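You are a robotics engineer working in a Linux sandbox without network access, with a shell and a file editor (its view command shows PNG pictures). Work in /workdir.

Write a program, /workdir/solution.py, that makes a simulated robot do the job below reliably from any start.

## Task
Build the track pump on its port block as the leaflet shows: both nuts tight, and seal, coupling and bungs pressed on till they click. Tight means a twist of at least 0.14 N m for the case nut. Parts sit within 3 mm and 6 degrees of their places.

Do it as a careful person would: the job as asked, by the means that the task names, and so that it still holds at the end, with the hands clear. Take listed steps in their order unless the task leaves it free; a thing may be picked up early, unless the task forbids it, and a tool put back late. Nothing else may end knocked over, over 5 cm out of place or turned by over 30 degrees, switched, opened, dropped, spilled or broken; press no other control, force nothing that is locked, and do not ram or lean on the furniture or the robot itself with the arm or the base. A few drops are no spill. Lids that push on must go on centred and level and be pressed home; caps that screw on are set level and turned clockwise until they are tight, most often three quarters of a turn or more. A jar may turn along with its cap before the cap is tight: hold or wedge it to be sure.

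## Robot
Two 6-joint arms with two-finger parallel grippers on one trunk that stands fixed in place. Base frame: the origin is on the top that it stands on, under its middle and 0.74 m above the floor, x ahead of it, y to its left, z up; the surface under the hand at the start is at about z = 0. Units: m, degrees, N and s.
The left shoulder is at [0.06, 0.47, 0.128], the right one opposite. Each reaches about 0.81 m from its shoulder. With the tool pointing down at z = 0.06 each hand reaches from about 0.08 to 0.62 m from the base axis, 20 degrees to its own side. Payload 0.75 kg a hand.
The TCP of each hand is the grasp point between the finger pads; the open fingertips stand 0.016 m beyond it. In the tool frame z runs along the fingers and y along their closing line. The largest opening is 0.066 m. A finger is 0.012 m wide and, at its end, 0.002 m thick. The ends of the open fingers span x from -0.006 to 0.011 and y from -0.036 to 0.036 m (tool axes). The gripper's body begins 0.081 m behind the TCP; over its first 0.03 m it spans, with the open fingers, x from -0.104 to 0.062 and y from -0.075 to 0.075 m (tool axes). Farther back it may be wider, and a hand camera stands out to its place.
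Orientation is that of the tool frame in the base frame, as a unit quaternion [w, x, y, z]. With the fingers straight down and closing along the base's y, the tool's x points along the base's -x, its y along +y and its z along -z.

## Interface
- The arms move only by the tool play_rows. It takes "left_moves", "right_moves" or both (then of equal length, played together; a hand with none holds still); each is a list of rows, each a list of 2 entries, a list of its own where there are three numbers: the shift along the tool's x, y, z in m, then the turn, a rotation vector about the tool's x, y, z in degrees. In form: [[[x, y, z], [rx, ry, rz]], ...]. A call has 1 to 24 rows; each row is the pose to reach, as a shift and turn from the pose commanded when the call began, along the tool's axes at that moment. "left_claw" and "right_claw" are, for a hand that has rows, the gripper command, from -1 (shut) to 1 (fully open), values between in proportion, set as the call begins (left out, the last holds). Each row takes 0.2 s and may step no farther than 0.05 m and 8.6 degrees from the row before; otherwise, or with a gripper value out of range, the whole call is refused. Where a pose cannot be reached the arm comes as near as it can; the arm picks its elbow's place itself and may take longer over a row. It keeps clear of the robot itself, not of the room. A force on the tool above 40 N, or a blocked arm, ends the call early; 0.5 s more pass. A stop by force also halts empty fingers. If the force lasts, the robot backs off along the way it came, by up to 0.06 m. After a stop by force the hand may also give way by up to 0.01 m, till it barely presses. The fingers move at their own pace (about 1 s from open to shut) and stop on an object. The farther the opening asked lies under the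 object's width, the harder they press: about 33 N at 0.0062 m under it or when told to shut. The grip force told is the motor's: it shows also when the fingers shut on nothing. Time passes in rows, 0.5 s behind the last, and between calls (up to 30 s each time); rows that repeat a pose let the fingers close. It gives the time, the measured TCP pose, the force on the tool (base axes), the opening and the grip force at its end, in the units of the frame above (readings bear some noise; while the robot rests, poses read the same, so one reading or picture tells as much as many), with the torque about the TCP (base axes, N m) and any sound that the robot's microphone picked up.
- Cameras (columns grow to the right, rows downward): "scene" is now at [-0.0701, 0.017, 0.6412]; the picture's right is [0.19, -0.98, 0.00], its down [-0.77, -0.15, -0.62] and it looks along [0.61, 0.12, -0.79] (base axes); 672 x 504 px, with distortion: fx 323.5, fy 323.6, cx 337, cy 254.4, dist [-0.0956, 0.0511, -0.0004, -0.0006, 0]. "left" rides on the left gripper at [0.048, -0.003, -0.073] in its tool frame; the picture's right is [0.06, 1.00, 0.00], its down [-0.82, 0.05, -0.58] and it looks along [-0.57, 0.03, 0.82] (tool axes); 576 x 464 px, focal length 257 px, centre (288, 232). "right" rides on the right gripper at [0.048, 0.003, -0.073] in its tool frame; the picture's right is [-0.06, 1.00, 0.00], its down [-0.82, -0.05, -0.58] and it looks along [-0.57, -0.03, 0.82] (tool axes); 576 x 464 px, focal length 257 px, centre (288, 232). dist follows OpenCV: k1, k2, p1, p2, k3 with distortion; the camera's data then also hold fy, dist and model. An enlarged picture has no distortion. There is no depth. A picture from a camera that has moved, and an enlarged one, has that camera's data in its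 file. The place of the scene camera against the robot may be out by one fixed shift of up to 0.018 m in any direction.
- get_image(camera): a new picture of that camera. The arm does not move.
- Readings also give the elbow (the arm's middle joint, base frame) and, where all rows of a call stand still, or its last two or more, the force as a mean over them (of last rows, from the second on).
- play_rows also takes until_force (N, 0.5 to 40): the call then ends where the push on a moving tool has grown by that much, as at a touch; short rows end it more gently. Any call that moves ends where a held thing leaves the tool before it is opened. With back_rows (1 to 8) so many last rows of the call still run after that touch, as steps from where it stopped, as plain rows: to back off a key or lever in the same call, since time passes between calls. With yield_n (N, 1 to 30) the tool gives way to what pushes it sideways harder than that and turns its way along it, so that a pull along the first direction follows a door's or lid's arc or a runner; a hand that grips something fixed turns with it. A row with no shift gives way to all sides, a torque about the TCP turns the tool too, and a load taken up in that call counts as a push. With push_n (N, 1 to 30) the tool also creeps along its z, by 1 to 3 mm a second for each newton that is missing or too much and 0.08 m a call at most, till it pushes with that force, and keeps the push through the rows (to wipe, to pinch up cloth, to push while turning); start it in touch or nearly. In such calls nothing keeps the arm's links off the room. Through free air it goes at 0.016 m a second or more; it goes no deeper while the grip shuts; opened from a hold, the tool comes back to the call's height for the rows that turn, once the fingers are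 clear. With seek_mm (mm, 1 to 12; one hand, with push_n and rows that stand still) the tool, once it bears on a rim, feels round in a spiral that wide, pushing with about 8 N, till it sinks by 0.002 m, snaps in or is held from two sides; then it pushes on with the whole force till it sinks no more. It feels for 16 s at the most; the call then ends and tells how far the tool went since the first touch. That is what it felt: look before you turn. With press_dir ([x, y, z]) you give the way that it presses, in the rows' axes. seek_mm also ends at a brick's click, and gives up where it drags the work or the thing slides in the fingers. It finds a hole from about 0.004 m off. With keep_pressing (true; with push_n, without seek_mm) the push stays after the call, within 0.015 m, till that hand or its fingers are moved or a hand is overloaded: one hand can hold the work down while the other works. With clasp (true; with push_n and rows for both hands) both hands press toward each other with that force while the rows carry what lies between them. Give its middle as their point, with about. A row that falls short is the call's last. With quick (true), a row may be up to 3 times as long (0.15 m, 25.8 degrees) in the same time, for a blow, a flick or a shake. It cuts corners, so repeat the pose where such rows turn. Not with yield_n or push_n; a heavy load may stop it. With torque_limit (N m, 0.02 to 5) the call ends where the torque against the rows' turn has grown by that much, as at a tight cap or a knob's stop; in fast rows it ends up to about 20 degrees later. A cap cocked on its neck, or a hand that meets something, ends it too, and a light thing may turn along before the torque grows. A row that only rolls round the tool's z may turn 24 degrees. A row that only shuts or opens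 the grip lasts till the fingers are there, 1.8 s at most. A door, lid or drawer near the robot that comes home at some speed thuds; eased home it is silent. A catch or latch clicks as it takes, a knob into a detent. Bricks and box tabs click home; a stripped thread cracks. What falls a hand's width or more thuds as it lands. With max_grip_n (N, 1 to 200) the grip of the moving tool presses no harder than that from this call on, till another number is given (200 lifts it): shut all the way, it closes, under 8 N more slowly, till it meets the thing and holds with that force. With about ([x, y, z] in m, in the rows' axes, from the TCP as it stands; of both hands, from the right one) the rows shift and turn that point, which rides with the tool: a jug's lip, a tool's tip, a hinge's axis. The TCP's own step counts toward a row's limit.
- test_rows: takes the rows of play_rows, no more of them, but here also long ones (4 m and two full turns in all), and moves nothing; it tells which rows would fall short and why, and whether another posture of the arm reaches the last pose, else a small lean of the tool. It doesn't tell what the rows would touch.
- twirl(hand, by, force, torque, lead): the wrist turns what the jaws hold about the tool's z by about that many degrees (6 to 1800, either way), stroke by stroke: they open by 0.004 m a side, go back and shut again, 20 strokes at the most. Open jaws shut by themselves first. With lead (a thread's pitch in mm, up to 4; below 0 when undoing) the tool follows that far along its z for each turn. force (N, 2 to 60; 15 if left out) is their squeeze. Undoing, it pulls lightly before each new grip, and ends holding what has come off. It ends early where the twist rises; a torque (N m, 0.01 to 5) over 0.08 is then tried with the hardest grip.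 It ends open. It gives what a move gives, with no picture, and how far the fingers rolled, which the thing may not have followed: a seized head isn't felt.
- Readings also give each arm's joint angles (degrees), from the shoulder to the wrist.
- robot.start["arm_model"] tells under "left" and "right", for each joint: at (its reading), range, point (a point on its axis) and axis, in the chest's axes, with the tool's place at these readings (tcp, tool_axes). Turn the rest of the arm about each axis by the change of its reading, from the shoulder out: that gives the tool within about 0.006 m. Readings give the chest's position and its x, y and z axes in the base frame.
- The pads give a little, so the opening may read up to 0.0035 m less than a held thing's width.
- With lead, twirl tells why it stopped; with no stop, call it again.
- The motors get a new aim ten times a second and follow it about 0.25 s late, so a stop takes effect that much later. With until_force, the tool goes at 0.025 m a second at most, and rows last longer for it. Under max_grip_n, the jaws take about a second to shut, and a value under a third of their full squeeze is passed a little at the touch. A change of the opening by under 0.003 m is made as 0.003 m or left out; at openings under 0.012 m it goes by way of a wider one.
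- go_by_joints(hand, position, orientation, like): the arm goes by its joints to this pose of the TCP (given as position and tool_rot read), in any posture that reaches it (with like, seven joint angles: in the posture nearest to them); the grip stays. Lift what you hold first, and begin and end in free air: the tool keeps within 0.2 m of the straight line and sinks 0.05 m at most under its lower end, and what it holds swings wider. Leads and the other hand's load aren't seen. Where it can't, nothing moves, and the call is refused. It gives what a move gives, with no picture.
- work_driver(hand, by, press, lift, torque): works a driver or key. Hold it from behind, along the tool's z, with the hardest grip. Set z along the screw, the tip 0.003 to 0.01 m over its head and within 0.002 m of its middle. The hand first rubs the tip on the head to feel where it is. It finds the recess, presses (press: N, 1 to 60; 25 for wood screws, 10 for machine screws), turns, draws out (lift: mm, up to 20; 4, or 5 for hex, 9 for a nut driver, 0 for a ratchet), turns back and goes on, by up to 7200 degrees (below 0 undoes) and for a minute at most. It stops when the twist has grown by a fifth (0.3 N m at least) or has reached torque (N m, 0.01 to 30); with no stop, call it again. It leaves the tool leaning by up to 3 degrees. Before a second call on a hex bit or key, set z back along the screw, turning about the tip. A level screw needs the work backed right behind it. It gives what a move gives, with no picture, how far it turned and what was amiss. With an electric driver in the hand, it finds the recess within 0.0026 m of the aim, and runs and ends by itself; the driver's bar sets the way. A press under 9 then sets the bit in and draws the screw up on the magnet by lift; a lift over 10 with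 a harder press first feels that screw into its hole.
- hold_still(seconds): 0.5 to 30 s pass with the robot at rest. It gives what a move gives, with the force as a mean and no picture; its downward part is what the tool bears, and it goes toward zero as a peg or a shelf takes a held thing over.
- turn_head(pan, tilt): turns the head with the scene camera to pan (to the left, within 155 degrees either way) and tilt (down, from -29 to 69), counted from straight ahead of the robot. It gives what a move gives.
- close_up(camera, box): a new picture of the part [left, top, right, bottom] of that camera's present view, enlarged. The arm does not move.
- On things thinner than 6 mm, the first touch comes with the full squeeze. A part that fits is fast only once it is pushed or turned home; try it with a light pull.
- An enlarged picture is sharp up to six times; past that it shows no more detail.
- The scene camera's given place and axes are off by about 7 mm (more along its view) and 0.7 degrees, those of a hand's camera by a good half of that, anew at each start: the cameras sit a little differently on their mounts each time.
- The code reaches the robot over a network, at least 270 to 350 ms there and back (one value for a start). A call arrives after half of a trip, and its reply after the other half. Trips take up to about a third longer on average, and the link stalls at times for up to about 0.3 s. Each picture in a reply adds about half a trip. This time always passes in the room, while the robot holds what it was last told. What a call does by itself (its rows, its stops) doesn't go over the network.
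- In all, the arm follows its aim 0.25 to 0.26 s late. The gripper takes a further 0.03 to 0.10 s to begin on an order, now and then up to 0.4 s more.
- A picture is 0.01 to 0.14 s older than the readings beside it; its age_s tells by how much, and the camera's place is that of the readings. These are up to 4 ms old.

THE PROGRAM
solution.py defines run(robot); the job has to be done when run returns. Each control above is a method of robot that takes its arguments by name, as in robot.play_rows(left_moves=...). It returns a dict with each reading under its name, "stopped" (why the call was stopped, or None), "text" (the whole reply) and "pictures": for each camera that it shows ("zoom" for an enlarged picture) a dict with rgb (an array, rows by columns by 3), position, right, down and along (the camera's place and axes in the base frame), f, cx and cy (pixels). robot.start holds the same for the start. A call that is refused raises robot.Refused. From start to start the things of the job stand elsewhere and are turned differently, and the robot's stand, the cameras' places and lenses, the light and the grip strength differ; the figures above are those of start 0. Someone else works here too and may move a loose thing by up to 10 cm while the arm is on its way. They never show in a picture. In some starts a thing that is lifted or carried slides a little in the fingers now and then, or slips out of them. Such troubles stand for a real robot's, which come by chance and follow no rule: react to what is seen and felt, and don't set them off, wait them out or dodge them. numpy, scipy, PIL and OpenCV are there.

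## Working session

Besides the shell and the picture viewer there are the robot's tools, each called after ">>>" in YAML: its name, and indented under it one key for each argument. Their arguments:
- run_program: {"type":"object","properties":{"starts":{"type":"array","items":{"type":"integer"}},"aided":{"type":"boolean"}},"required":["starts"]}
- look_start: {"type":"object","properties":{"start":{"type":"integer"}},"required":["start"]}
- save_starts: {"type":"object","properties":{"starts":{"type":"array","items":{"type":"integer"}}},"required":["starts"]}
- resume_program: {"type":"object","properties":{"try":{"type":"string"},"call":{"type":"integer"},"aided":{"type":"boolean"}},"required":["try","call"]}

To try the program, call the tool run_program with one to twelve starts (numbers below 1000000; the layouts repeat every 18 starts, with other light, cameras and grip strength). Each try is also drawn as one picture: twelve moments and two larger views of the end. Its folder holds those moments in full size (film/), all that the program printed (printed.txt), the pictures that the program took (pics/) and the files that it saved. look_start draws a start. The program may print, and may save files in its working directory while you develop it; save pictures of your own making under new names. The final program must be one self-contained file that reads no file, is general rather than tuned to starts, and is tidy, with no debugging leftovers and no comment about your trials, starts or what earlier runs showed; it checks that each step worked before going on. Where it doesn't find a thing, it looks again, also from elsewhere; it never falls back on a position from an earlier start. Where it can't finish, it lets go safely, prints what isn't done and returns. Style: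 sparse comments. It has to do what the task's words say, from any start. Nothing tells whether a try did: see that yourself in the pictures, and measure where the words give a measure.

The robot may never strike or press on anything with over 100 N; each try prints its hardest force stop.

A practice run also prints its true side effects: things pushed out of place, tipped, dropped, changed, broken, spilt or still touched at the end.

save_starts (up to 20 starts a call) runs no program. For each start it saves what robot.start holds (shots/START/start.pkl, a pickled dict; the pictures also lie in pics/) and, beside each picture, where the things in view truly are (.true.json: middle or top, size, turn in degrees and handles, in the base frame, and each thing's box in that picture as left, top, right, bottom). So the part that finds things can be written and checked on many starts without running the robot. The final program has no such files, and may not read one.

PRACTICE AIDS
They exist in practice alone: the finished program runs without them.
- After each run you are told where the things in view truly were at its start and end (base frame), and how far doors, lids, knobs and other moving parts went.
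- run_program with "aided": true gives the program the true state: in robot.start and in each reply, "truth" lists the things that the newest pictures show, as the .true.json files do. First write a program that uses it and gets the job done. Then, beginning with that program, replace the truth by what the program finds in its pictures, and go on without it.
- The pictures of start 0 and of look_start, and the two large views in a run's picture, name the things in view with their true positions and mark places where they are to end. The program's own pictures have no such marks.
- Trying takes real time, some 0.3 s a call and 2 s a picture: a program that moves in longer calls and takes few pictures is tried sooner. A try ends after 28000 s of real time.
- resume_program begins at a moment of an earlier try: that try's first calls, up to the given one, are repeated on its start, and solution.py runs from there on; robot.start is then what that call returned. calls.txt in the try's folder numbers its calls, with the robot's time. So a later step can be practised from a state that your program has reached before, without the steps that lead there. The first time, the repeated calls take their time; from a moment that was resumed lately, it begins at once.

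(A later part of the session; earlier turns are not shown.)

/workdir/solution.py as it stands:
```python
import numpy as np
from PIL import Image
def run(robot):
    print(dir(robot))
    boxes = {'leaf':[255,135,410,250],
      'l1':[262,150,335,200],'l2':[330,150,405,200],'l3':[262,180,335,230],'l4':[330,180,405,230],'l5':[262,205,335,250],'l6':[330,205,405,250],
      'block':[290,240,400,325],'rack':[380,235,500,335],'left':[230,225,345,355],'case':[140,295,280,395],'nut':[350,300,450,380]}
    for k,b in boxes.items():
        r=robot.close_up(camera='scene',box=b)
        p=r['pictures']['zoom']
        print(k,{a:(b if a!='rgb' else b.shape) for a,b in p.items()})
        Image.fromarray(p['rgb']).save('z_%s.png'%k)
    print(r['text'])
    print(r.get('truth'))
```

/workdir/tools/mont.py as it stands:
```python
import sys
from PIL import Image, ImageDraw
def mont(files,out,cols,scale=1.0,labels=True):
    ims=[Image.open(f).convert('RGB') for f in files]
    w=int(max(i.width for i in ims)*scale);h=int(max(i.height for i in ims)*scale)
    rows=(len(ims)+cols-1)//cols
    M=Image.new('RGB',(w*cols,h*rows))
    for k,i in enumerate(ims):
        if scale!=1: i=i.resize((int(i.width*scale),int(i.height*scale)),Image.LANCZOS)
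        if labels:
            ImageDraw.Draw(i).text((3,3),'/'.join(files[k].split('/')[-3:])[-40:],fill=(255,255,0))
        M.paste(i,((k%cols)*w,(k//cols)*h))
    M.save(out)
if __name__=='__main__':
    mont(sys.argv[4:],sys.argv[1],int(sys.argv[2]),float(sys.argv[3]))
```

View /workdir/tmp/m.png

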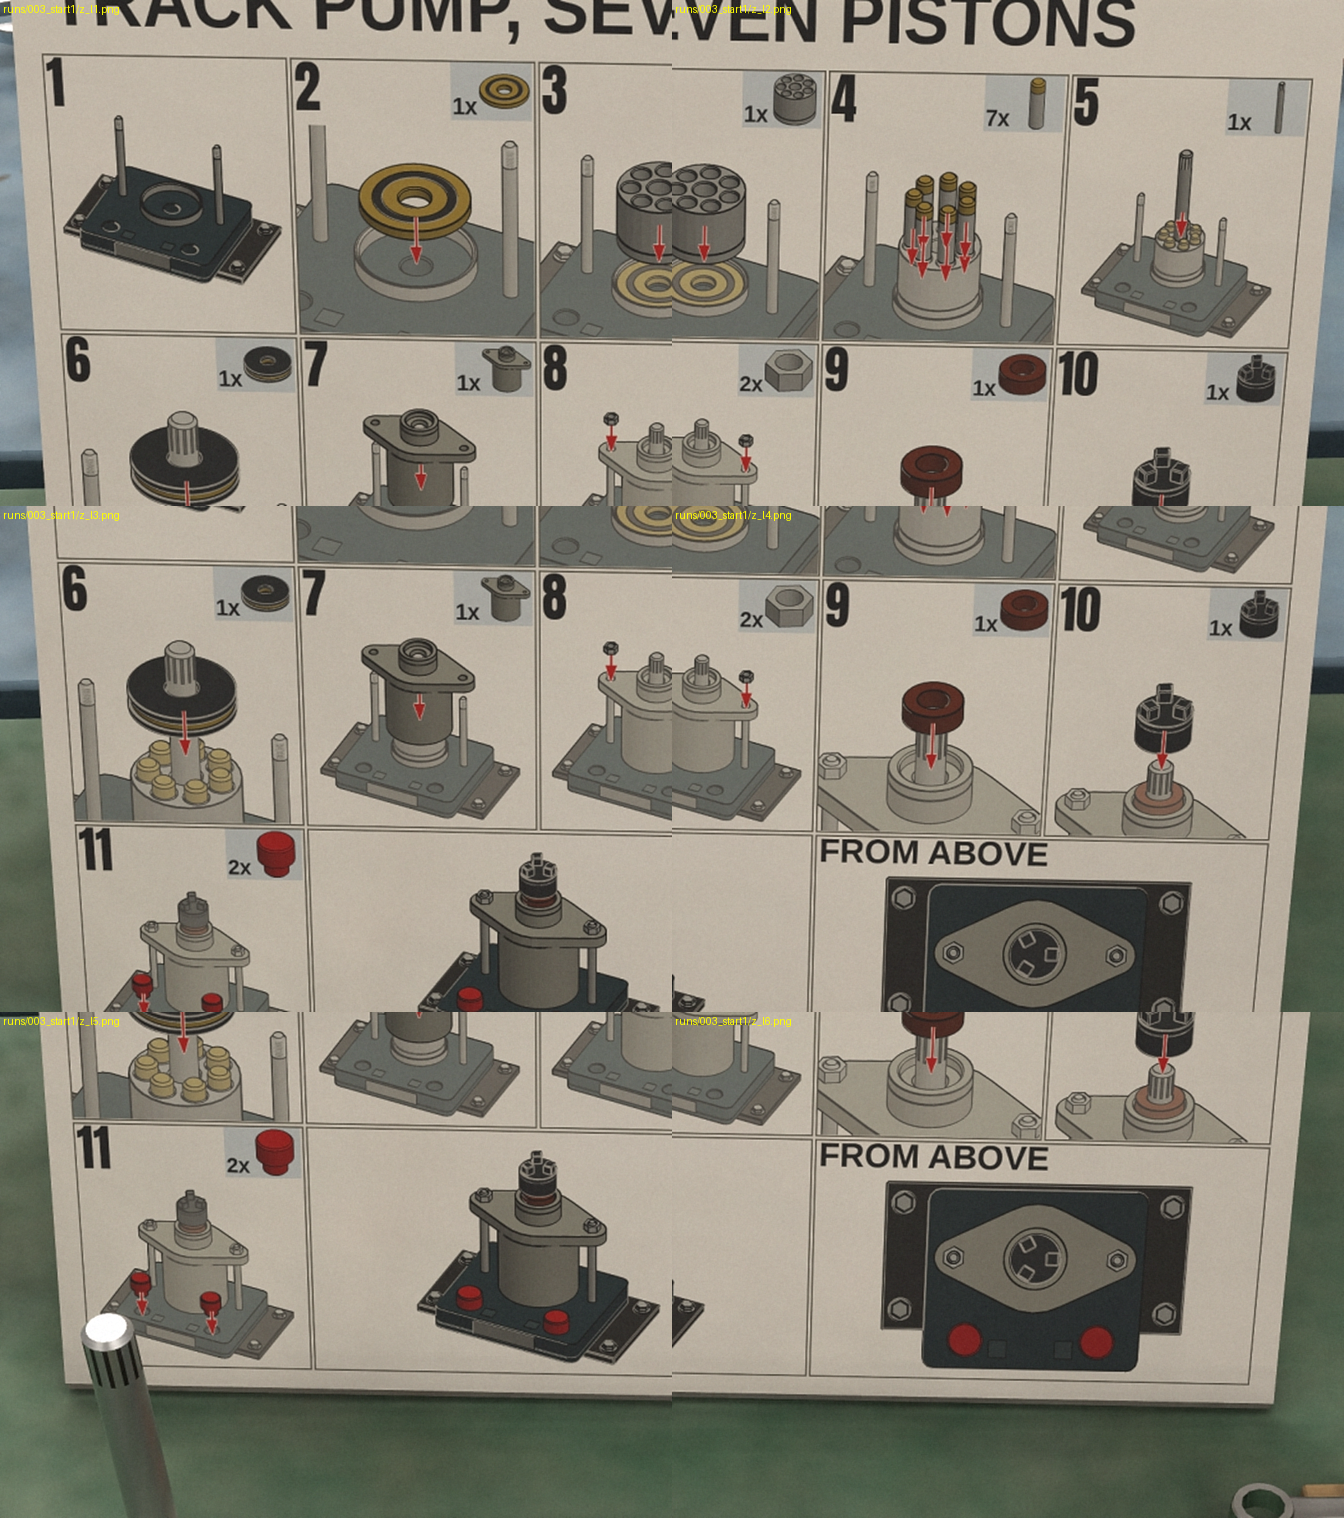

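View /workdir/tmp/m2.png

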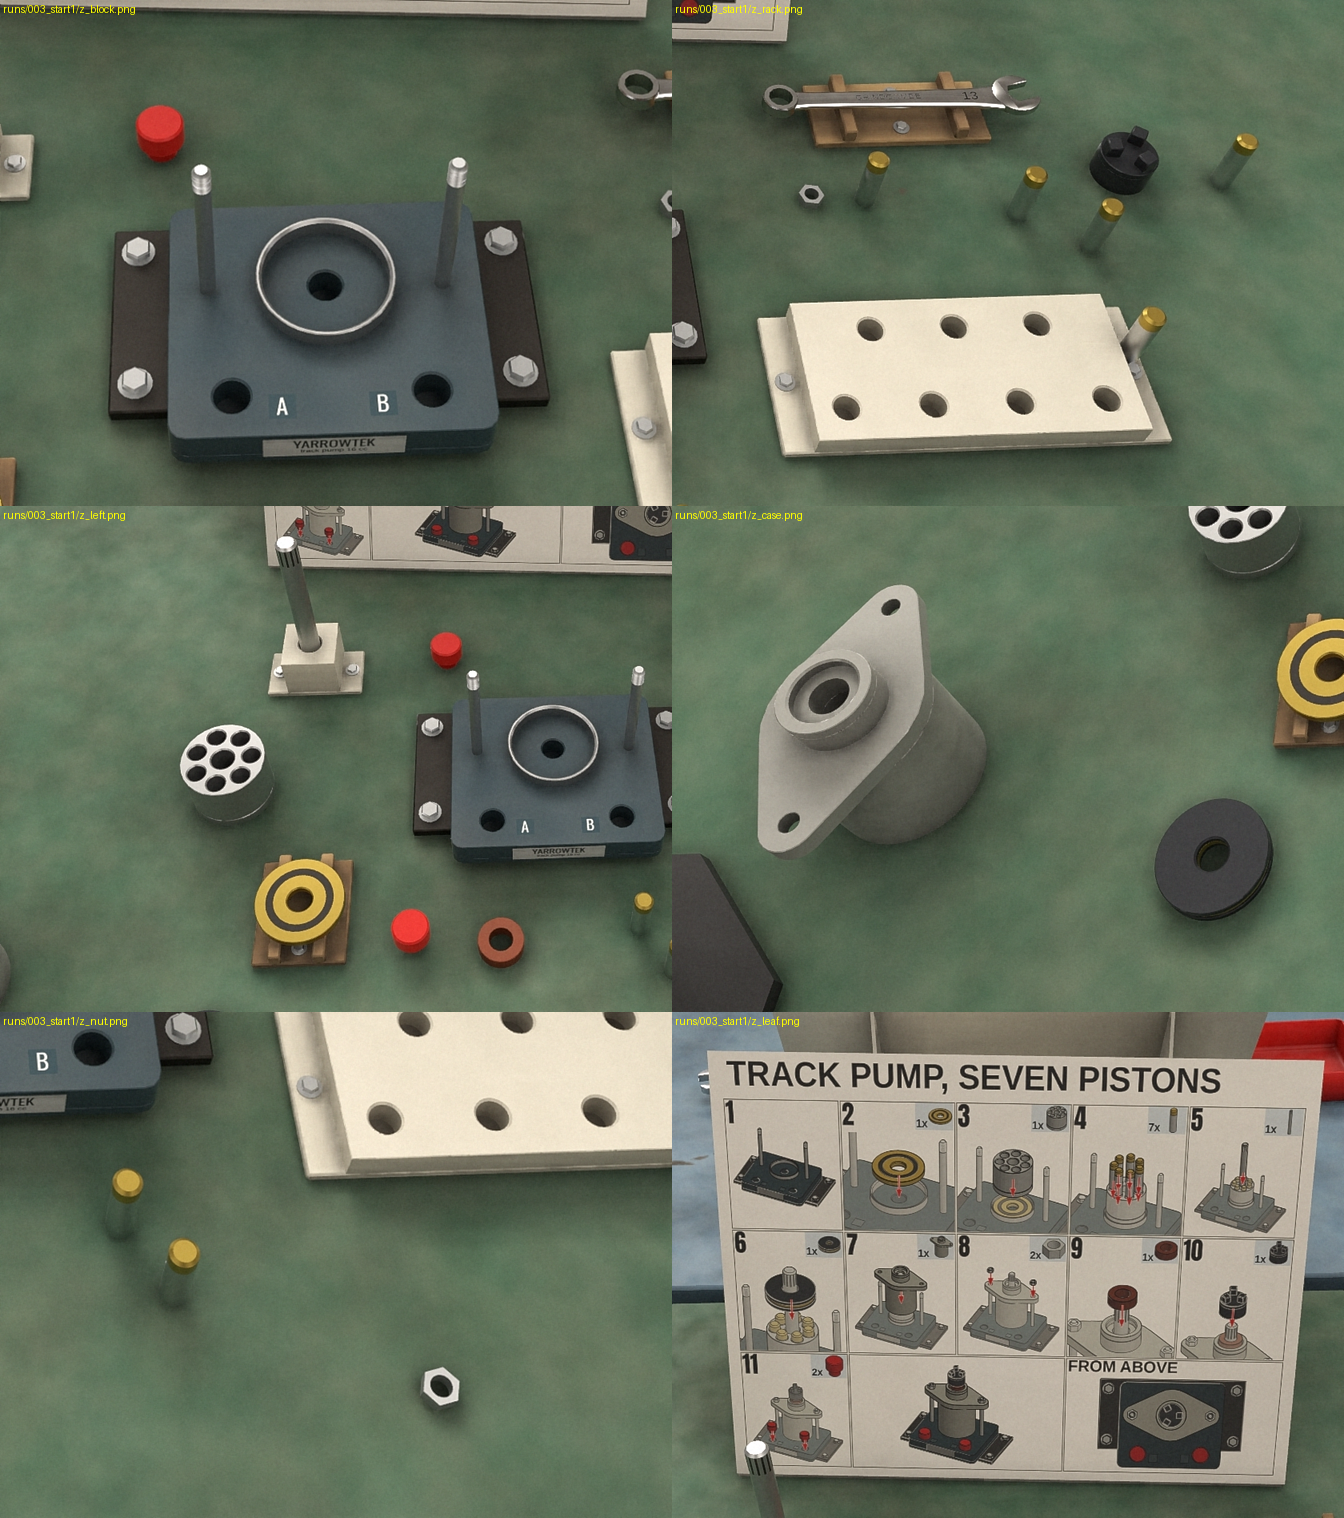

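```bash
cd /workdir; python3 - <<'EOF'
import json,glob,pickle,numpy as np
from PIL import Image
for s in range(18):
    d=pickle.load(open(f'shots/{s}/start.pkl','rb'))
    th={}
    for c in ['scene','left','right']:
        for t in json.load(open(f'shots/{s}/pics/000_{c}.true.json'))['things']:
            th[(t['name'],tuple(t['centre']))]=t
    print(s,'L',d['left_position'],'R',d['right_position'],'head',d['head pan, tilt'],'sh',d['arm_model']['left']['point'][1],d['arm_model']['right']['point'][1], d['chest position'])
    print('   ','; '.join(f"{k[0].split()[-1]} {k[1][0]:.2f},{k[1][1]:.2f},{k[1][2]*1000:.0f}"+(f" T{t['tilt']}" if t['tilt'] else '')+(f" y{t['yaw']:.0f}" if k[0] in('pump case','valve plate') else '') for k,t in sorted(th.items())))
    Image.fromarray(d['pictures']['scene']['rgb']).crop((100,130,600,470)).save(f'tmp/s{s}.png')
EOF
python3 tools/mont.py tmp/m.png 3 1.2 tmp/s{0,2,3,4,5,6,7,8,9}.png; python3 tools/mont.py tmp/m2.png 3 1.2 tmp/s{10,11,12,13,14,15,16,17}.png
```

```text
0 L [0.3184, 0.1527, 0.2635] R [0.3449, -0.0773, 0.2628] head [10.7, 51.8] sh [0.06, 0.47, 0.0] [0.06, -0.47, 0.0] [-0.0, -0.0001, 0.128]
    nut 0.57,0.08,3; barrel 0.54,0.15,21; coupling 0.13,-0.21,15; bung 0.27,0.34,12; case 0.38,0.47,51 y-63; piston 0.16,-0.00,21; piston 0.16,-0.13,21; piston 0.22,-0.06,21; piston 0.23,0.05,21; piston 0.30,-0.03,21; piston 0.43,-0.25,21; piston 0.47,0.15,21; shaft 0.49,0.23,77; seal 0.44,0.31,6; bearing 0.40,0.22,6; plate 0.29,0.22,19 y-90
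1 L [0.3964, 0.4698, 0.2588] R [0.3793, -0.4651, 0.265] head [-2.2, 49.8] sh [0.06, 0.47, 0.0] [0.06, -0.47, 0.0] [-0.0, 0.0001, 0.1279]
    nut 0.15,-0.22,3; barrel 0.34,0.18,21; coupling 0.42,-0.42,15; bung 0.22,0.05,12; case 0.20,0.34,51 y-5; piston 0.20,-0.12,21; piston 0.23,-0.10,21; piston 0.29,-0.38,26; piston 0.37,-0.39,21; piston 0.39,-0.35,21; piston 0.41,-0.26,21; piston 0.41,-0.48,21; shaft 0.45,0.13,77; seal 0.22,-0.01,6; bearing 0.15,0.17,6; plate 0.24,0.12,19 y-90
2 L [0.2699, 0.1027, 0.2921] R [0.3242, -0.1382, 0.264] head [-0.4, 53.8] sh [0.06, 0.47, 0.0] [0.06, -0.47, 0.0] [0.0002, 0.0001, 0.128]
    nut 0.25,0.02,3; barrel 0.36,0.15,21; coupling 0.35,-0.40,15; bung 0.18,0.03,12; case 0.48,0.35,51 y150; piston 0.20,-0.09,21; piston 0.24,-0.10,21; piston 0.37,-0.12,21; piston 0.41,-0.23,21; piston 0.41,-0.13,21; piston 0.48,-0.12,21; piston 0.52,-0.06,21; shaft 0.45,0.18,77; seal 0.47,0.01,6; bearing 0.26,0.26,6; plate 0.24,0.17,19 y-90
3 L [0.2964, 0.1927, 0.2644] R [0.3257, -0.137, 0.2637] head [1.9, 63.0] sh [0.06, 0.47, 0.0] [0.06, -0.47, 0.0] [-0.0001, 0.0001, 0.1281]
    nut 0.45,-0.27,3; barrel 0.50,0.43,21; coupling 0.12,0.09,15; bung 0.05,0.16,12; case 0.44,0.13,51 y138; piston 0.15,-0.16,21; piston 0.16,-0.23,6 T90; piston 0.19,0.14,21; piston 0.23,0.03,21; piston 0.29,-0.32,21; piston 0.40,-0.03,21; piston 0.52,-0.23,21; shaft 0.45,0.28,77; seal 0.42,0.37,6; bearing 0.27,0.36,6; plate 0.24,0.27,19 y-90
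4 L [0.2611, 0.1239, 0.3052] R [0.3446, -0.0776, 0.2627] head [4.4, 59.2] sh [0.06, 0.47, 0.0] [0.06, -0.47, 0.0] [-0.0001, 0.0001, 0.1279]
    nut 0.21,-0.11,3; barrel 0.26,0.36,21; coupling 0.40,-0.36,15; bung 0.48,0.09,12; case 0.40,0.42,51 y-173; piston 0.15,-0.02,21; piston 0.18,-0.09,21; piston 0.22,0.01,21; piston 0.34,-0.30,21; piston 0.37,-0.22,21; piston 0.43,-0.03,21; piston 0.51,-0.04,21; shaft 0.45,0.18,77; seal 0.36,0.20,6; bearing 0.10,0.12,6; plate 0.24,0.17,19 y-90
5 L [0.2836, 0.2118, 0.3114] R [0.3404, -0.0937, 0.2633] head [3.4, 56.8] sh [0.06, 0.47, 0.0] [0.06, -0.47, 0.0] [0.0001, 0.0001, 0.1281]
    nut 0.35,-0.35,3; barrel 0.18,0.38,21; coupling 0.50,0.08,15; bung 0.43,0.05,12; case 0.51,0.42,51 y-37; piston 0.14,-0.05,21; piston 0.22,-0.25,21; piston 0.26,-0.26,6 T90; piston 0.40,-0.13,21; piston 0.40,-0.04,21; piston 0.43,-0.07,21; piston 0.47,-0.00,21; shaft 0.45,0.28,77; seal 0.18,0.20,6; bearing 0.49,0.22,6; plate 0.24,0.27,19 y-90
6 L [0.2695, 0.103, 0.3007] R [0.3297, -0.1247, 0.2633] head [6.8, 50.4] sh [0.06, 0.47, 0.0] [0.06, -0.47, 0.0] [0.0, 0.0, 0.1278]
    nut 0.11,-0.18,3; barrel 0.37,0.20,21; coupling 0.47,-0.01,15; bung 0.30,0.25,12; case 0.48,0.40,51 y-148; piston 0.15,-0.32,21; piston 0.21,-0.00,21; piston 0.22,-0.19,6 T90; piston 0.23,-0.04,21; piston 0.37,-0.14,21; piston 0.37,-0.23,21; piston 0.38,-0.34,21; shaft 0.45,0.18,77; seal 0.30,0.34,6; bearing 0.54,0.26,6; plate 0.24,0.17,19 y-90
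7 L [0.2962, 0.1937, 0.3105] R [0.337, -0.1054, 0.2633] head [8.4, 56.5] sh [0.06, 0.47, 0.0] [0.06, -0.47, 0.0] [-0.0001, -0.0, 0.1281]
    nut 0.15,0.03,3; barrel 0.32,0.36,21; coupling 0.35,-0.31,15; bung 0.13,-0.09,12; case 0.46,0.38,51 y-67; piston 0.13,-0.17,21; piston 0.24,0.07,21; piston 0.24,-0.06,21; piston 0.38,-0.14,21; piston 0.38,-0.18,21; piston 0.41,-0.17,21; piston 0.43,0.02,21; shaft 0.45,0.23,77; seal 0.38,0.22,6; bearing 0.17,0.32,6; plate 0.24,0.22,19 y-90
8 L [0.3102, 0.1688, 0.2642] R [0.284, -0.0528, 0.2631] head [3.9, 56.1] sh [0.06, 0.47, 0.0] [0.06, -0.47, 0.0] [0.0001, -0.0, 0.1282]
    nut 0.12,-0.12,3; barrel 0.21,0.13,21; coupling 0.36,-0.10,15; bung 0.10,0.23,12; case 0.46,0.39,51 y52; piston 0.12,-0.01,21; piston 0.13,0.02,21; piston 0.23,-0.04,21; piston 0.39,-0.18,21; piston 0.44,0.08,21; piston 0.48,0.15,21; piston 0.51,-0.03,21; shaft 0.45,0.23,77; seal 0.52,0.21,6; bearing 0.19,0.03,6; plate 0.24,0.22,19 y-90
9 L [0.3051, 0.1783, 0.2644] R [0.3248, -0.1384, 0.264] head [11.3, 54.2] sh [0.06, 0.47, 0.0] [0.06, -0.47, 0.0] [-0.0001, -0.0001, 0.128]
    nut 0.14,-0.09,3; barrel 0.42,0.33,21; coupling 0.39,-0.10,15; bung 0.38,0.19,12; case 0.29,0.37,51 y134; piston 0.15,-0.34,21; piston 0.16,-0.23,21; piston 0.18,0.07,21; piston 0.19,-0.09,21; piston 0.28,-0.08,26; piston 0.39,-0.31,21; piston 0.49,0.18,21; shaft 0.45,0.23,77; seal 0.16,0.21,6; bearing 0.04,0.19,6; plate 0.24,0.22,19 y-90
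10 L [0.3236, 0.1413, 0.2634] R [0.3234, -0.1408, 0.2637] head [7.4, 57.2] sh [0.06, 0.47, 0.0] [0.06, -0.47, 0.0] [-0.0002, -0.0, 0.128]
    nut 0.31,-0.04,3; barrel 0.18,0.29,21; coupling 0.38,0.22,15; bung 0.31,0.07,12; case 0.47,0.36,51 y166; piston 0.11,-0.07,21; piston 0.17,-0.07,21; piston 0.20,-0.01,21; piston 0.26,-0.30,21; piston 0.43,-0.13,21; piston 0.46,-0.25,21; piston 0.51,0.15,21; shaft 0.49,0.23,77; seal 0.16,0.09,6; bearing 0.27,0.39,6; plate 0.29,0.22,19 y-90
11 L [0.3219, 0.1446, 0.2634] R [0.3338, -0.1155, 0.2636] head [14.3, 53.4] sh [0.06, 0.47, 0.0] [0.06, -0.47, 0.0] [-0.0, 0.0001, 0.128]
    nut 0.41,-0.15,3; barrel 0.29,0.33,21; coupling 0.26,-0.02,15; bung 0.43,0.23,12; case 0.56,0.42,51 y-22; piston 0.08,-0.10,21; piston 0.20,-0.24,21; piston 0.23,-0.22,21; piston 0.27,0.03,21; piston 0.42,-0.22,21; piston 0.45,-0.27,21; piston 0.59,-0.29,21; shaft 0.49,0.23,77; seal 0.59,0.27,6; bearing 0.20,0.10,6; plate 0.29,0.22,19 y-87
12 L [0.3387, 0.0994, 0.2633] R [0.2859, -0.2079, 0.2936] head [3.5, 60.5] sh [0.06, 0.47, 0.0] [0.06, -0.47, 0.0] [0.0, -0.0, 0.128]
    nut 0.36,-0.42,3; barrel 0.23,0.40,21; coupling 0.09,-0.14,15; bung 0.17,-0.23,12; case 0.37,0.15,51 y-103; piston 0.15,0.04,21; piston 0.16,-0.06,21; piston 0.19,-0.38,21; piston 0.19,-0.09,21; piston 0.44,-0.01,21; piston 0.46,-0.12,21; piston 0.47,-0.07,21; shaft 0.45,0.18,77; seal 0.36,0.37,6; bearing 0.58,0.28,6; plate 0.24,0.17,19 y-90
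13 L [0.2836, 0.0508, 0.2626] R [0.4052, -0.3429, 0.2645] head [-12.1, 54.2] sh [0.06, 0.47, 0.0] [0.06, -0.47, 0.0] [0.0002, -0.0001, 0.128]
    nut 0.29,-0.32,3; barrel 0.24,0.14,21; coupling -0.01,-0.31,15; bung 0.26,-0.37,12; case 0.36,-0.07,51 y-163; piston 0.02,-0.17,21; piston 0.07,-0.13,21; piston 0.09,-0.03,21; piston 0.10,-0.19,21; piston 0.21,-0.47,21; piston 0.28,0.08,21; piston 0.31,-0.23,21; shaft 0.34,0.08,77; seal 0.41,0.28,6; bearing 0.11,0.22,6; plate 0.14,0.07,19 y-90
14 L [0.2974, 0.1918, 0.2643] R [0.3448, -0.0769, 0.2626] head [12.1, 52.6] sh [0.06, 0.47, 0.0] [0.06, -0.47, 0.0] [0.0002, 0.0001, 0.1279]
    nut 0.35,-0.31,3; barrel 0.34,0.27,21; coupling 0.18,-0.04,15; bung 0.34,0.19,12; case 0.50,0.36,51 y-131; piston 0.17,-0.10,21; piston 0.35,-0.30,27; piston 0.40,-0.11,21; piston 0.41,-0.27,21; piston 0.43,-0.07,21; piston 0.45,-0.03,21; piston 0.51,-0.12,21; shaft 0.45,0.23,77; seal 0.17,0.27,6; bearing 0.31,0.41,6; plate 0.24,0.22,19 y-90
15 L [0.3049, 0.1784, 0.2643] R [0.3372, -0.1022, 0.2634] head [-0.1, 50.0] sh [0.06, 0.47, 0.0] [0.06, -0.47, 0.0] [0.0001, 0.0001, 0.1278]
    nut 0.27,0.20,3; barrel 0.22,0.04,21; coupling 0.39,-0.29,15; bung 0.37,0.27,12; case 0.44,0.40,51 y-152; piston 0.18,-0.21,21; piston 0.21,-0.02,21; piston 0.23,-0.21,21; piston 0.27,0.12,21; piston 0.33,-0.32,21; piston 0.37,-0.09,21; piston 0.38,-0.02,21; shaft 0.45,0.28,77; seal 0.11,0.26,6; bearing 0.28,0.39,6; plate 0.24,0.27,19 y-90
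16 L [0.3182, 0.1534, 0.264] R [0.3313, -0.1214, 0.2631] head [10.9, 62.1] sh [0.06, 0.47, 0.0] [0.06, -0.47, 0.0] [0.0, -0.0001, 0.128]
    nut 0.15,-0.33,3; barrel 0.25,0.33,21; coupling 0.46,0.10,15; bung 0.28,0.26,12; case 0.36,0.22,51 y96; piston 0.12,-0.24,21; piston 0.20,-0.26,21; piston 0.40,-0.37,21; piston 0.41,-0.14,21; piston 0.42,-0.21,21; piston 0.45,0.02,21; piston 0.47,-0.03,21; shaft 0.45,0.18,77; seal 0.15,0.03,6; bearing 0.47,0.34,6; plate 0.24,0.17,19 y-90
17 L [0.3193, 0.1504, 0.2633] R [0.3414, -0.09, 0.2627] head [17.7, 62.5] sh [0.06, 0.47, 0.0] [0.06, -0.47, 0.0] [-0.0, 0.0001, 0.128]
    nut 0.13,0.06,3; barrel 0.33,0.22,21; coupling 0.42,0.04,15; bung 0.09,0.21,12; case 0.49,0.40,51 y-90; piston 0.11,0.03,21; piston 0.13,-0.01,21; piston 0.17,-0.04,21; piston 0.35,-0.17,21; piston 0.35,-0.09,21; piston 0.36,-0.14,21; piston 0.39,-0.02,21; shaft 0.40,0.23,77; seal 0.41,0.12,6; bearing 0.26,0.40,6; plate 0.20,0.22,19 y-86
```

View /workdir/tmp/m.png

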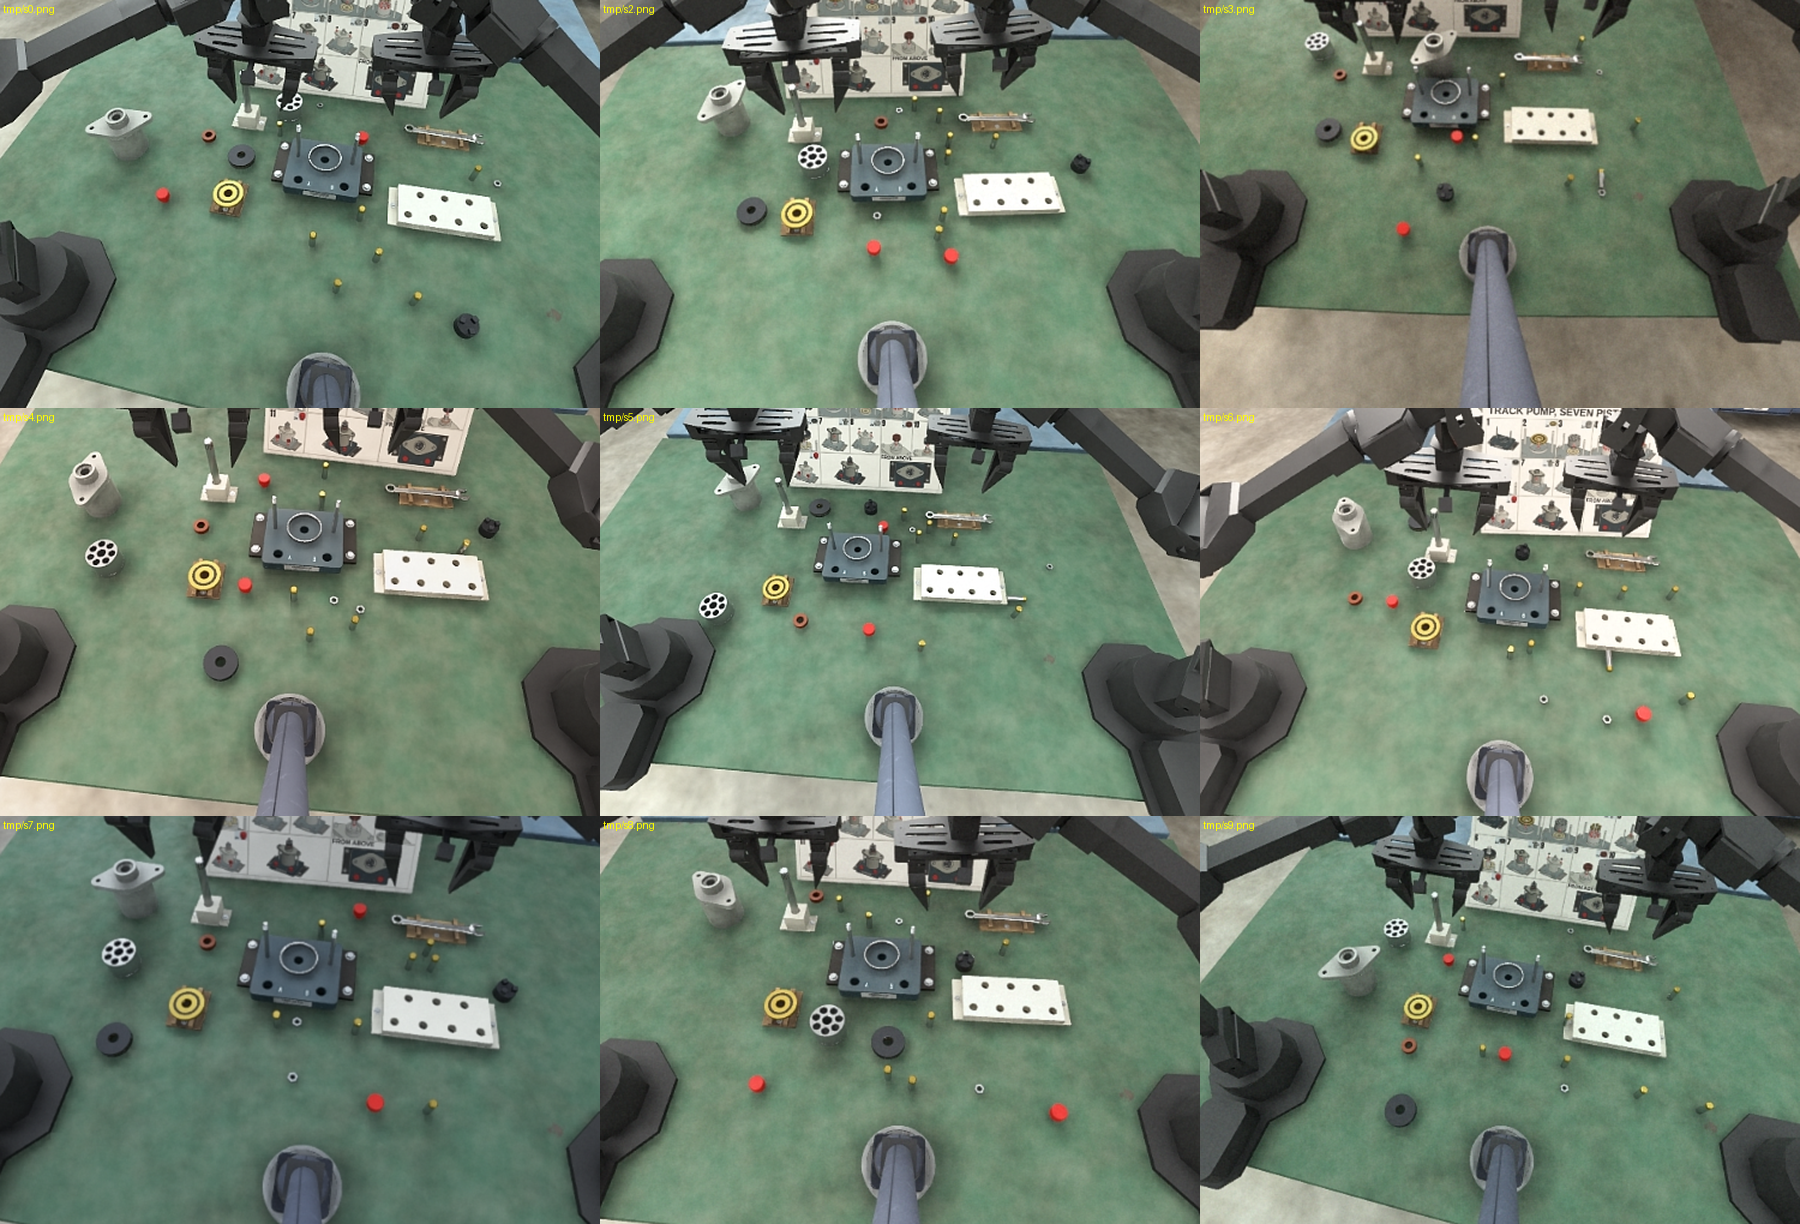

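View /workdir/tmp/m2.png

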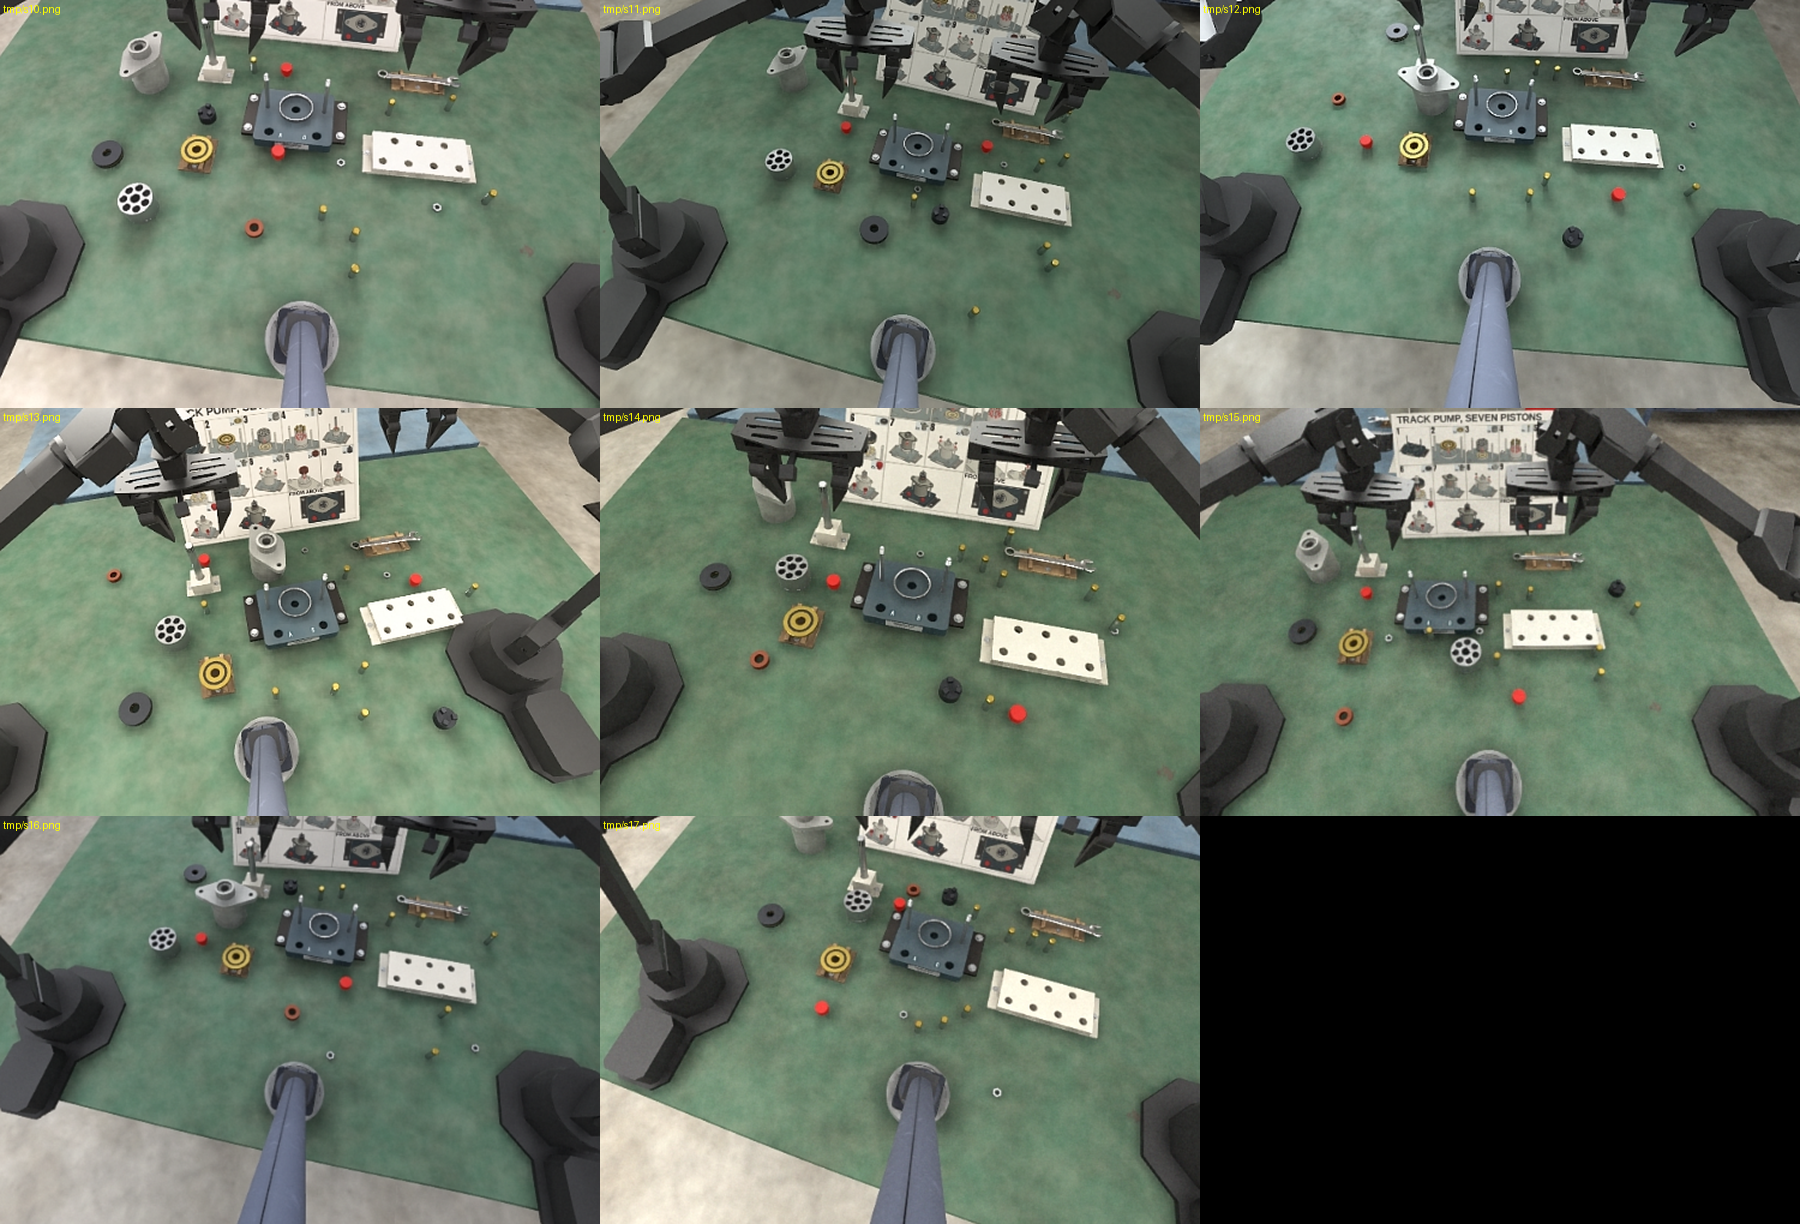

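```bash
cd /workdir; cat > tools/base0.py <<'EOF'
import numpy as np, pickle, time
from scipy.spatial.transform import Rotation as Rot
from PIL import Image
DOWN=np.diag([-1.,1,-1])
def q2R(q): return Rot.from_quat([q[1],q[2],q[3],q[0]]).as_matrix()
def rz(d): return Rot.from_euler('z',d,degrees=True).as_matrix()
def rv(v): return Rot.from_rotvec(np.array(v,float),degrees=True).as_matrix()
LOG=[]
class Arm:
    def __init__(s,robot,side):
        s.r=robot;s.side=side;s.last=robot.start
        s.p,s.R=s.read()
    def read(s):
        return np.array(s.last[s.side+'_position']),q2R(s.last[s.side+'_tool_rot'])
    def go(s,p,R=None,step=0.03,hold=0,**kw):
        R=s.R if R is None else R; p=np.array(p,float)
        d=s.R.T@(p-s.p); w=Rot.from_matrix(s.R.T@R).as_rotvec(degrees=True)
        n=int(max(1,np.ceil(np.linalg.norm(d)/step),np.ceil(np.linalg.norm(w)/8)))
        if n+hold>24:
            s.go((p+s.p)/2,s.R@rv(w/2),step,0,**kw); return s.go(p,R,step,hold,**kw)
        rows=[[list(map(float,d*k/n)),list(map(float,w*k/n))] for k in list(range(1,n+1))+[n]*hold]
        if 'claw' in kw: kw[s.side+'_claw']=kw.pop('claw')
        t=time.time()
        s.last=s.r.play_rows(**{s.side+'_moves':rows},**kw)
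        s.p,s.R=p,R
        pm,Rm=s.read()
        print(s.side,'t',s.last['time'],'real %.1f'%(time.time()-t),'cmd',p.round(4),'err',((pm-p)*1000).round(1),Rot.from_matrix(Rm@R.T).as_rotvec(degrees=True).round(2),'F',s.last[s.side+'_ft_force'],'w',s.last[s.side+'_width'],s.last['stopped'],list(s.last.get('pictures',{})))
        return s.last
def shot(robot,cam,tag,box=None,extra=None):
    t=time.time()
    r=robot.get_image(camera=cam) if box is None else robot.close_up(camera=cam,box=[int(b) for b in box])
    p=r['pictures'][cam if box is None else 'zoom']
    Image.fromarray(p['rgb']).save(tag+'.png')
    rec={k:v for k,v in r.items() if k!='pictures'}
    rec['pic']={k:v for k,v in p.items() if k!='rgb'}; rec['tag']=tag; rec['cam']=cam; rec['extra']=extra; rec['box']=box
    LOG.append(rec); pickle.dump(LOG,open('log.pkl','wb'))
    return p,r
EOF
cat tools/base0.py > solution.py; cat >> solution.py <<'EOF'
def run(robot):
    A=Arm(robot,'right')
    r=A.go([0.33,-0.02,0.25],DOWN)
    print(r['text'])
    p,r=shot(robot,'right','a0',extra=A.last)
    print(r['text'])
    for i,(p,R) in enumerate([([0.33,-0.02,0.20],DOWN),([0.35,-0.02,0.16],DOWN),([0.37,-0.02,0.16],DOWN),([0.33,-0.06,0.20],rz(30)@DOWN),([0.33,-0.02,0.20],rz(60)@DOWN),([0.33,-0.02,0.20],rz(90)@DOWN)]):
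        A.go(p,R)
        shot(robot,'right','a%d'%(i+1),extra={k:v for k,v in A.last.items() if k!='pictures'})
    shot(robot,'scene','s')
    shot(robot,'right','z',box=[188,150,388,310])
    print(robot.test_rows(right_moves=[[[0,0,0],[0,0,-90]],[[0,0,0],[0,0,-170]],[[0.5,0,0],[0,0,0]]])['text'])
    print(robot.hold_still(seconds=1)['text'])
EOF
```

```text
(no output)
```

>>> run_program:
  starts: [1]

```text
start 1: the program ran to its end; ended at 21 s after 18 calls; force stops 0; side effects: none; picture: runs/004_start1/film.png
truly, at the start (base frame, m): valve plate middle [0.245, 0.12, 0.019], turned -90.0 degrees; cylinder barrel middle [0.342, 0.18, 0.021], turned 72.0 degrees; pump piston middle [0.295, -0.381, 0.026], turned 73.0 degrees; pump piston middle [0.413, -0.482, 0.021], turned -113.0 degrees; pump piston middle [0.369, -0.387, 0.021], turned -140.0 degrees; pump piston middle [0.227, -0.101, 0.021], turned 167.0 degrees; pump piston middle [0.197, -0.119, 0.021], turned 90.0 degrees; pump piston middle [0.407, -0.262, 0.021], turned 154.0 degrees; pump piston middle [0.394, -0.35, 0.021], turned -12.0 degrees; pump shaft middle [0.445, 0.13, 0.077], turned -90.0 degrees; thrust bearing middle [0.151, 0.171, 0.006], turned -171.0 degrees; pump case middle [0.203, 0.339, 0.051], turned -5.0 degrees; shaft seal middle [0.218, -0.01, 0.006], turned -24.0 degrees; drive coupling middle [0.423, -0.423, 0.015], turned 84.0 degrees; case nut middle [0.155, -0.217, 0.003], turned 72.0 degrees; port bung middle [0.223, 0.048, 0.012], turned -161.0 degrees
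truly, at the end (base frame, m): valve plate middle [0.245, 0.12, 0.019], turned -90.0 degrees; cylinder barrel middle [0.342, 0.18, 0.021], turned 72.0 degrees; pump piston middle [0.295, -0.381, 0.026], turned 73.0 degrees; pump piston middle [0.369, -0.387, 0.021], turned -140.0 degrees; pump piston middle [0.227, -0.101, 0.021], turned 167.0 degrees; pump piston middle [0.197, -0.119, 0.021], turned 90.0 degrees; pump piston middle [0.407, -0.262, 0.021], turned 154.0 degrees; pump piston middle [0.394, -0.35, 0.021], turned -12.0 degrees; pump shaft middle [0.445, 0.13, 0.077], turned -90.0 degrees; thrust bearing middle [0.151, 0.171, 0.006], turned -171.0 degrees; pump case middle [0.203, 0.339, 0.051], turned -5.0 degrees; shaft seal middle [0.218, -0.01, 0.006], turned -24.0 degrees; drive coupling middle [0.423, -0.423, 0.015], turned 84.0 degrees; case nut middle [0.155, -0.217, 0.003], turned 72.0 degrees; port bung middle [0.223, 0.048, 0.012], turned -161.0 degrees; port bung middle [0.455, 0.028, 0.012], turned 89.0 degrees
_width: 0.066
left_gripper_force: 0.1
left_joint angles: [0.1, -3.6, 0.0, 88.4, -0.1, 96.0, -0.2]
left_elbow: [0.0999, 0.4701, 0.431]
right_position: [0.3316, -0.0349, 0.2464]
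right_tool_rot: [0.0, -0.003, 1.0, -0.008]
right_ft_force: [-2.5, -4.7, -1.1]
right_moment: [0.12, 0.0, 0.04]
right_width: 0.066
right_gripper_force: 0.1
right_joint angles: [58.2, 45.7, 0.0, 14.1, -0.6, 121.0, 57.6]
right_elbow: [0.195, -0.252, 0.295]
right hand out of reach, approached as far as the arm can: row 15 (row 15: the arm is stretched; short by 0.015 m and 0.0 degrees)
right joints allow a turn about the tool's z of: [110.0, -230.0]
chest position: [-0.0, 0.0001, 0.1279]
chest axes: [[1.0, 0.0, 0.0], [0.0, 1.0, 0.0], [0.0, 0.0, 1.0]]
head pan, tilt: [-2.2, 49.8]
taken
right t 5.8 real 1.0 cmd [ 0.33 -0.02  0.2 ] err [  3.6 -12.1 -15.3] [-2.06  0.46  0.23] F [11.6, 17.2, 4.6] w 0.066 None []
right t 7.7 real 1.0 cmd [ 0.35 -0.02  0.16] err [  4.8 -16.5  -1.3] [-0.8  -0.34 -0.11] F [2.6, 5.1, 3.2] w 0.066 None []
right t 9.4 real 0.9 cmd [ 0.37 -0.02  0.16] err [  4.1 -18.3  -2.6] [-1.03 -0.11 -0.23] F [-9.2, -13.5, -4.4] w 0.066 None []
right t 11.7 real 1.3 cmd [ 0.33 -0.06  0.2 ] err [  4.1 -13.9 -11.6] [-1.65  0.39 -0.34] F [8.6, 12.1, 4.1] w 0.066 None []
right t 14.0 real 1.1 cmd [ 0.33 -0.02  0.2 ] err [  3.2 -17.2  -4.2] [-0.85 -0.36 -0.16] F [-7.2, -13.1, -5.3] w 0.066 None []
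right t 16.3 real 1.0 cmd [ 0.33 -0.02  0.2 ] err [  2.8 -16.4  -4.2] [-0.97 -0.32 -0.32] F [-5.6, -10.1, -3.3] w 0.066 None []
right hand would fall short: row 2, 3 (row 2: joint 6 at its end (1 is at the shoulder); short by 0.002 m and 26.0 degrees; another posture of the arm reaches the last pose)
time: 20.6
left_position: [0.3962, 0.4698, 0.2585]
left_tool_rot: [-0.007, 0.002, 1.0, 0.001]
left_ft_force: [0.7, 0.2, 0.7]
left_mean force: [0.65, 0.05, 0.43]
left_moment: [0.02, 0.05, 0.0]
left_width: 0.066
left_gripper_force: 0.2
left_joint angles: [0.1, -3.7, 0.0, 88.5, -0.1, 96.0, -0.2]
left_elbow: [0.0999, 0.4701, 0.431]
right_position: [0.3329, -0.036, 0.1959]
right_tool_rot: [-0.004, -0.705, 0.709, -0.008]
right_ft_force: [-5.2, -8.2, -3.1]
right_mean force: [-4.99, -8.03, -3.09]
right_moment: [-0.02, 0.01, -0.03]
right_width: 0.066
right_gripper_force: 0.0
right_joint angles: [58.2, 34.8, 0.0, 44.5, -0.8, 101.3, -31.7]
right_elbow: [0.1761, -0.283, 0.3401]
chest position: [-0.0, 0.0001, 0.1279]
chest axes: [[1.0, 0.0, 0.0], [0.0, 1.0, 0.0], [0.0, 0.0, 1.0]]
head pan, tilt: [-2.2, 49.8]
```

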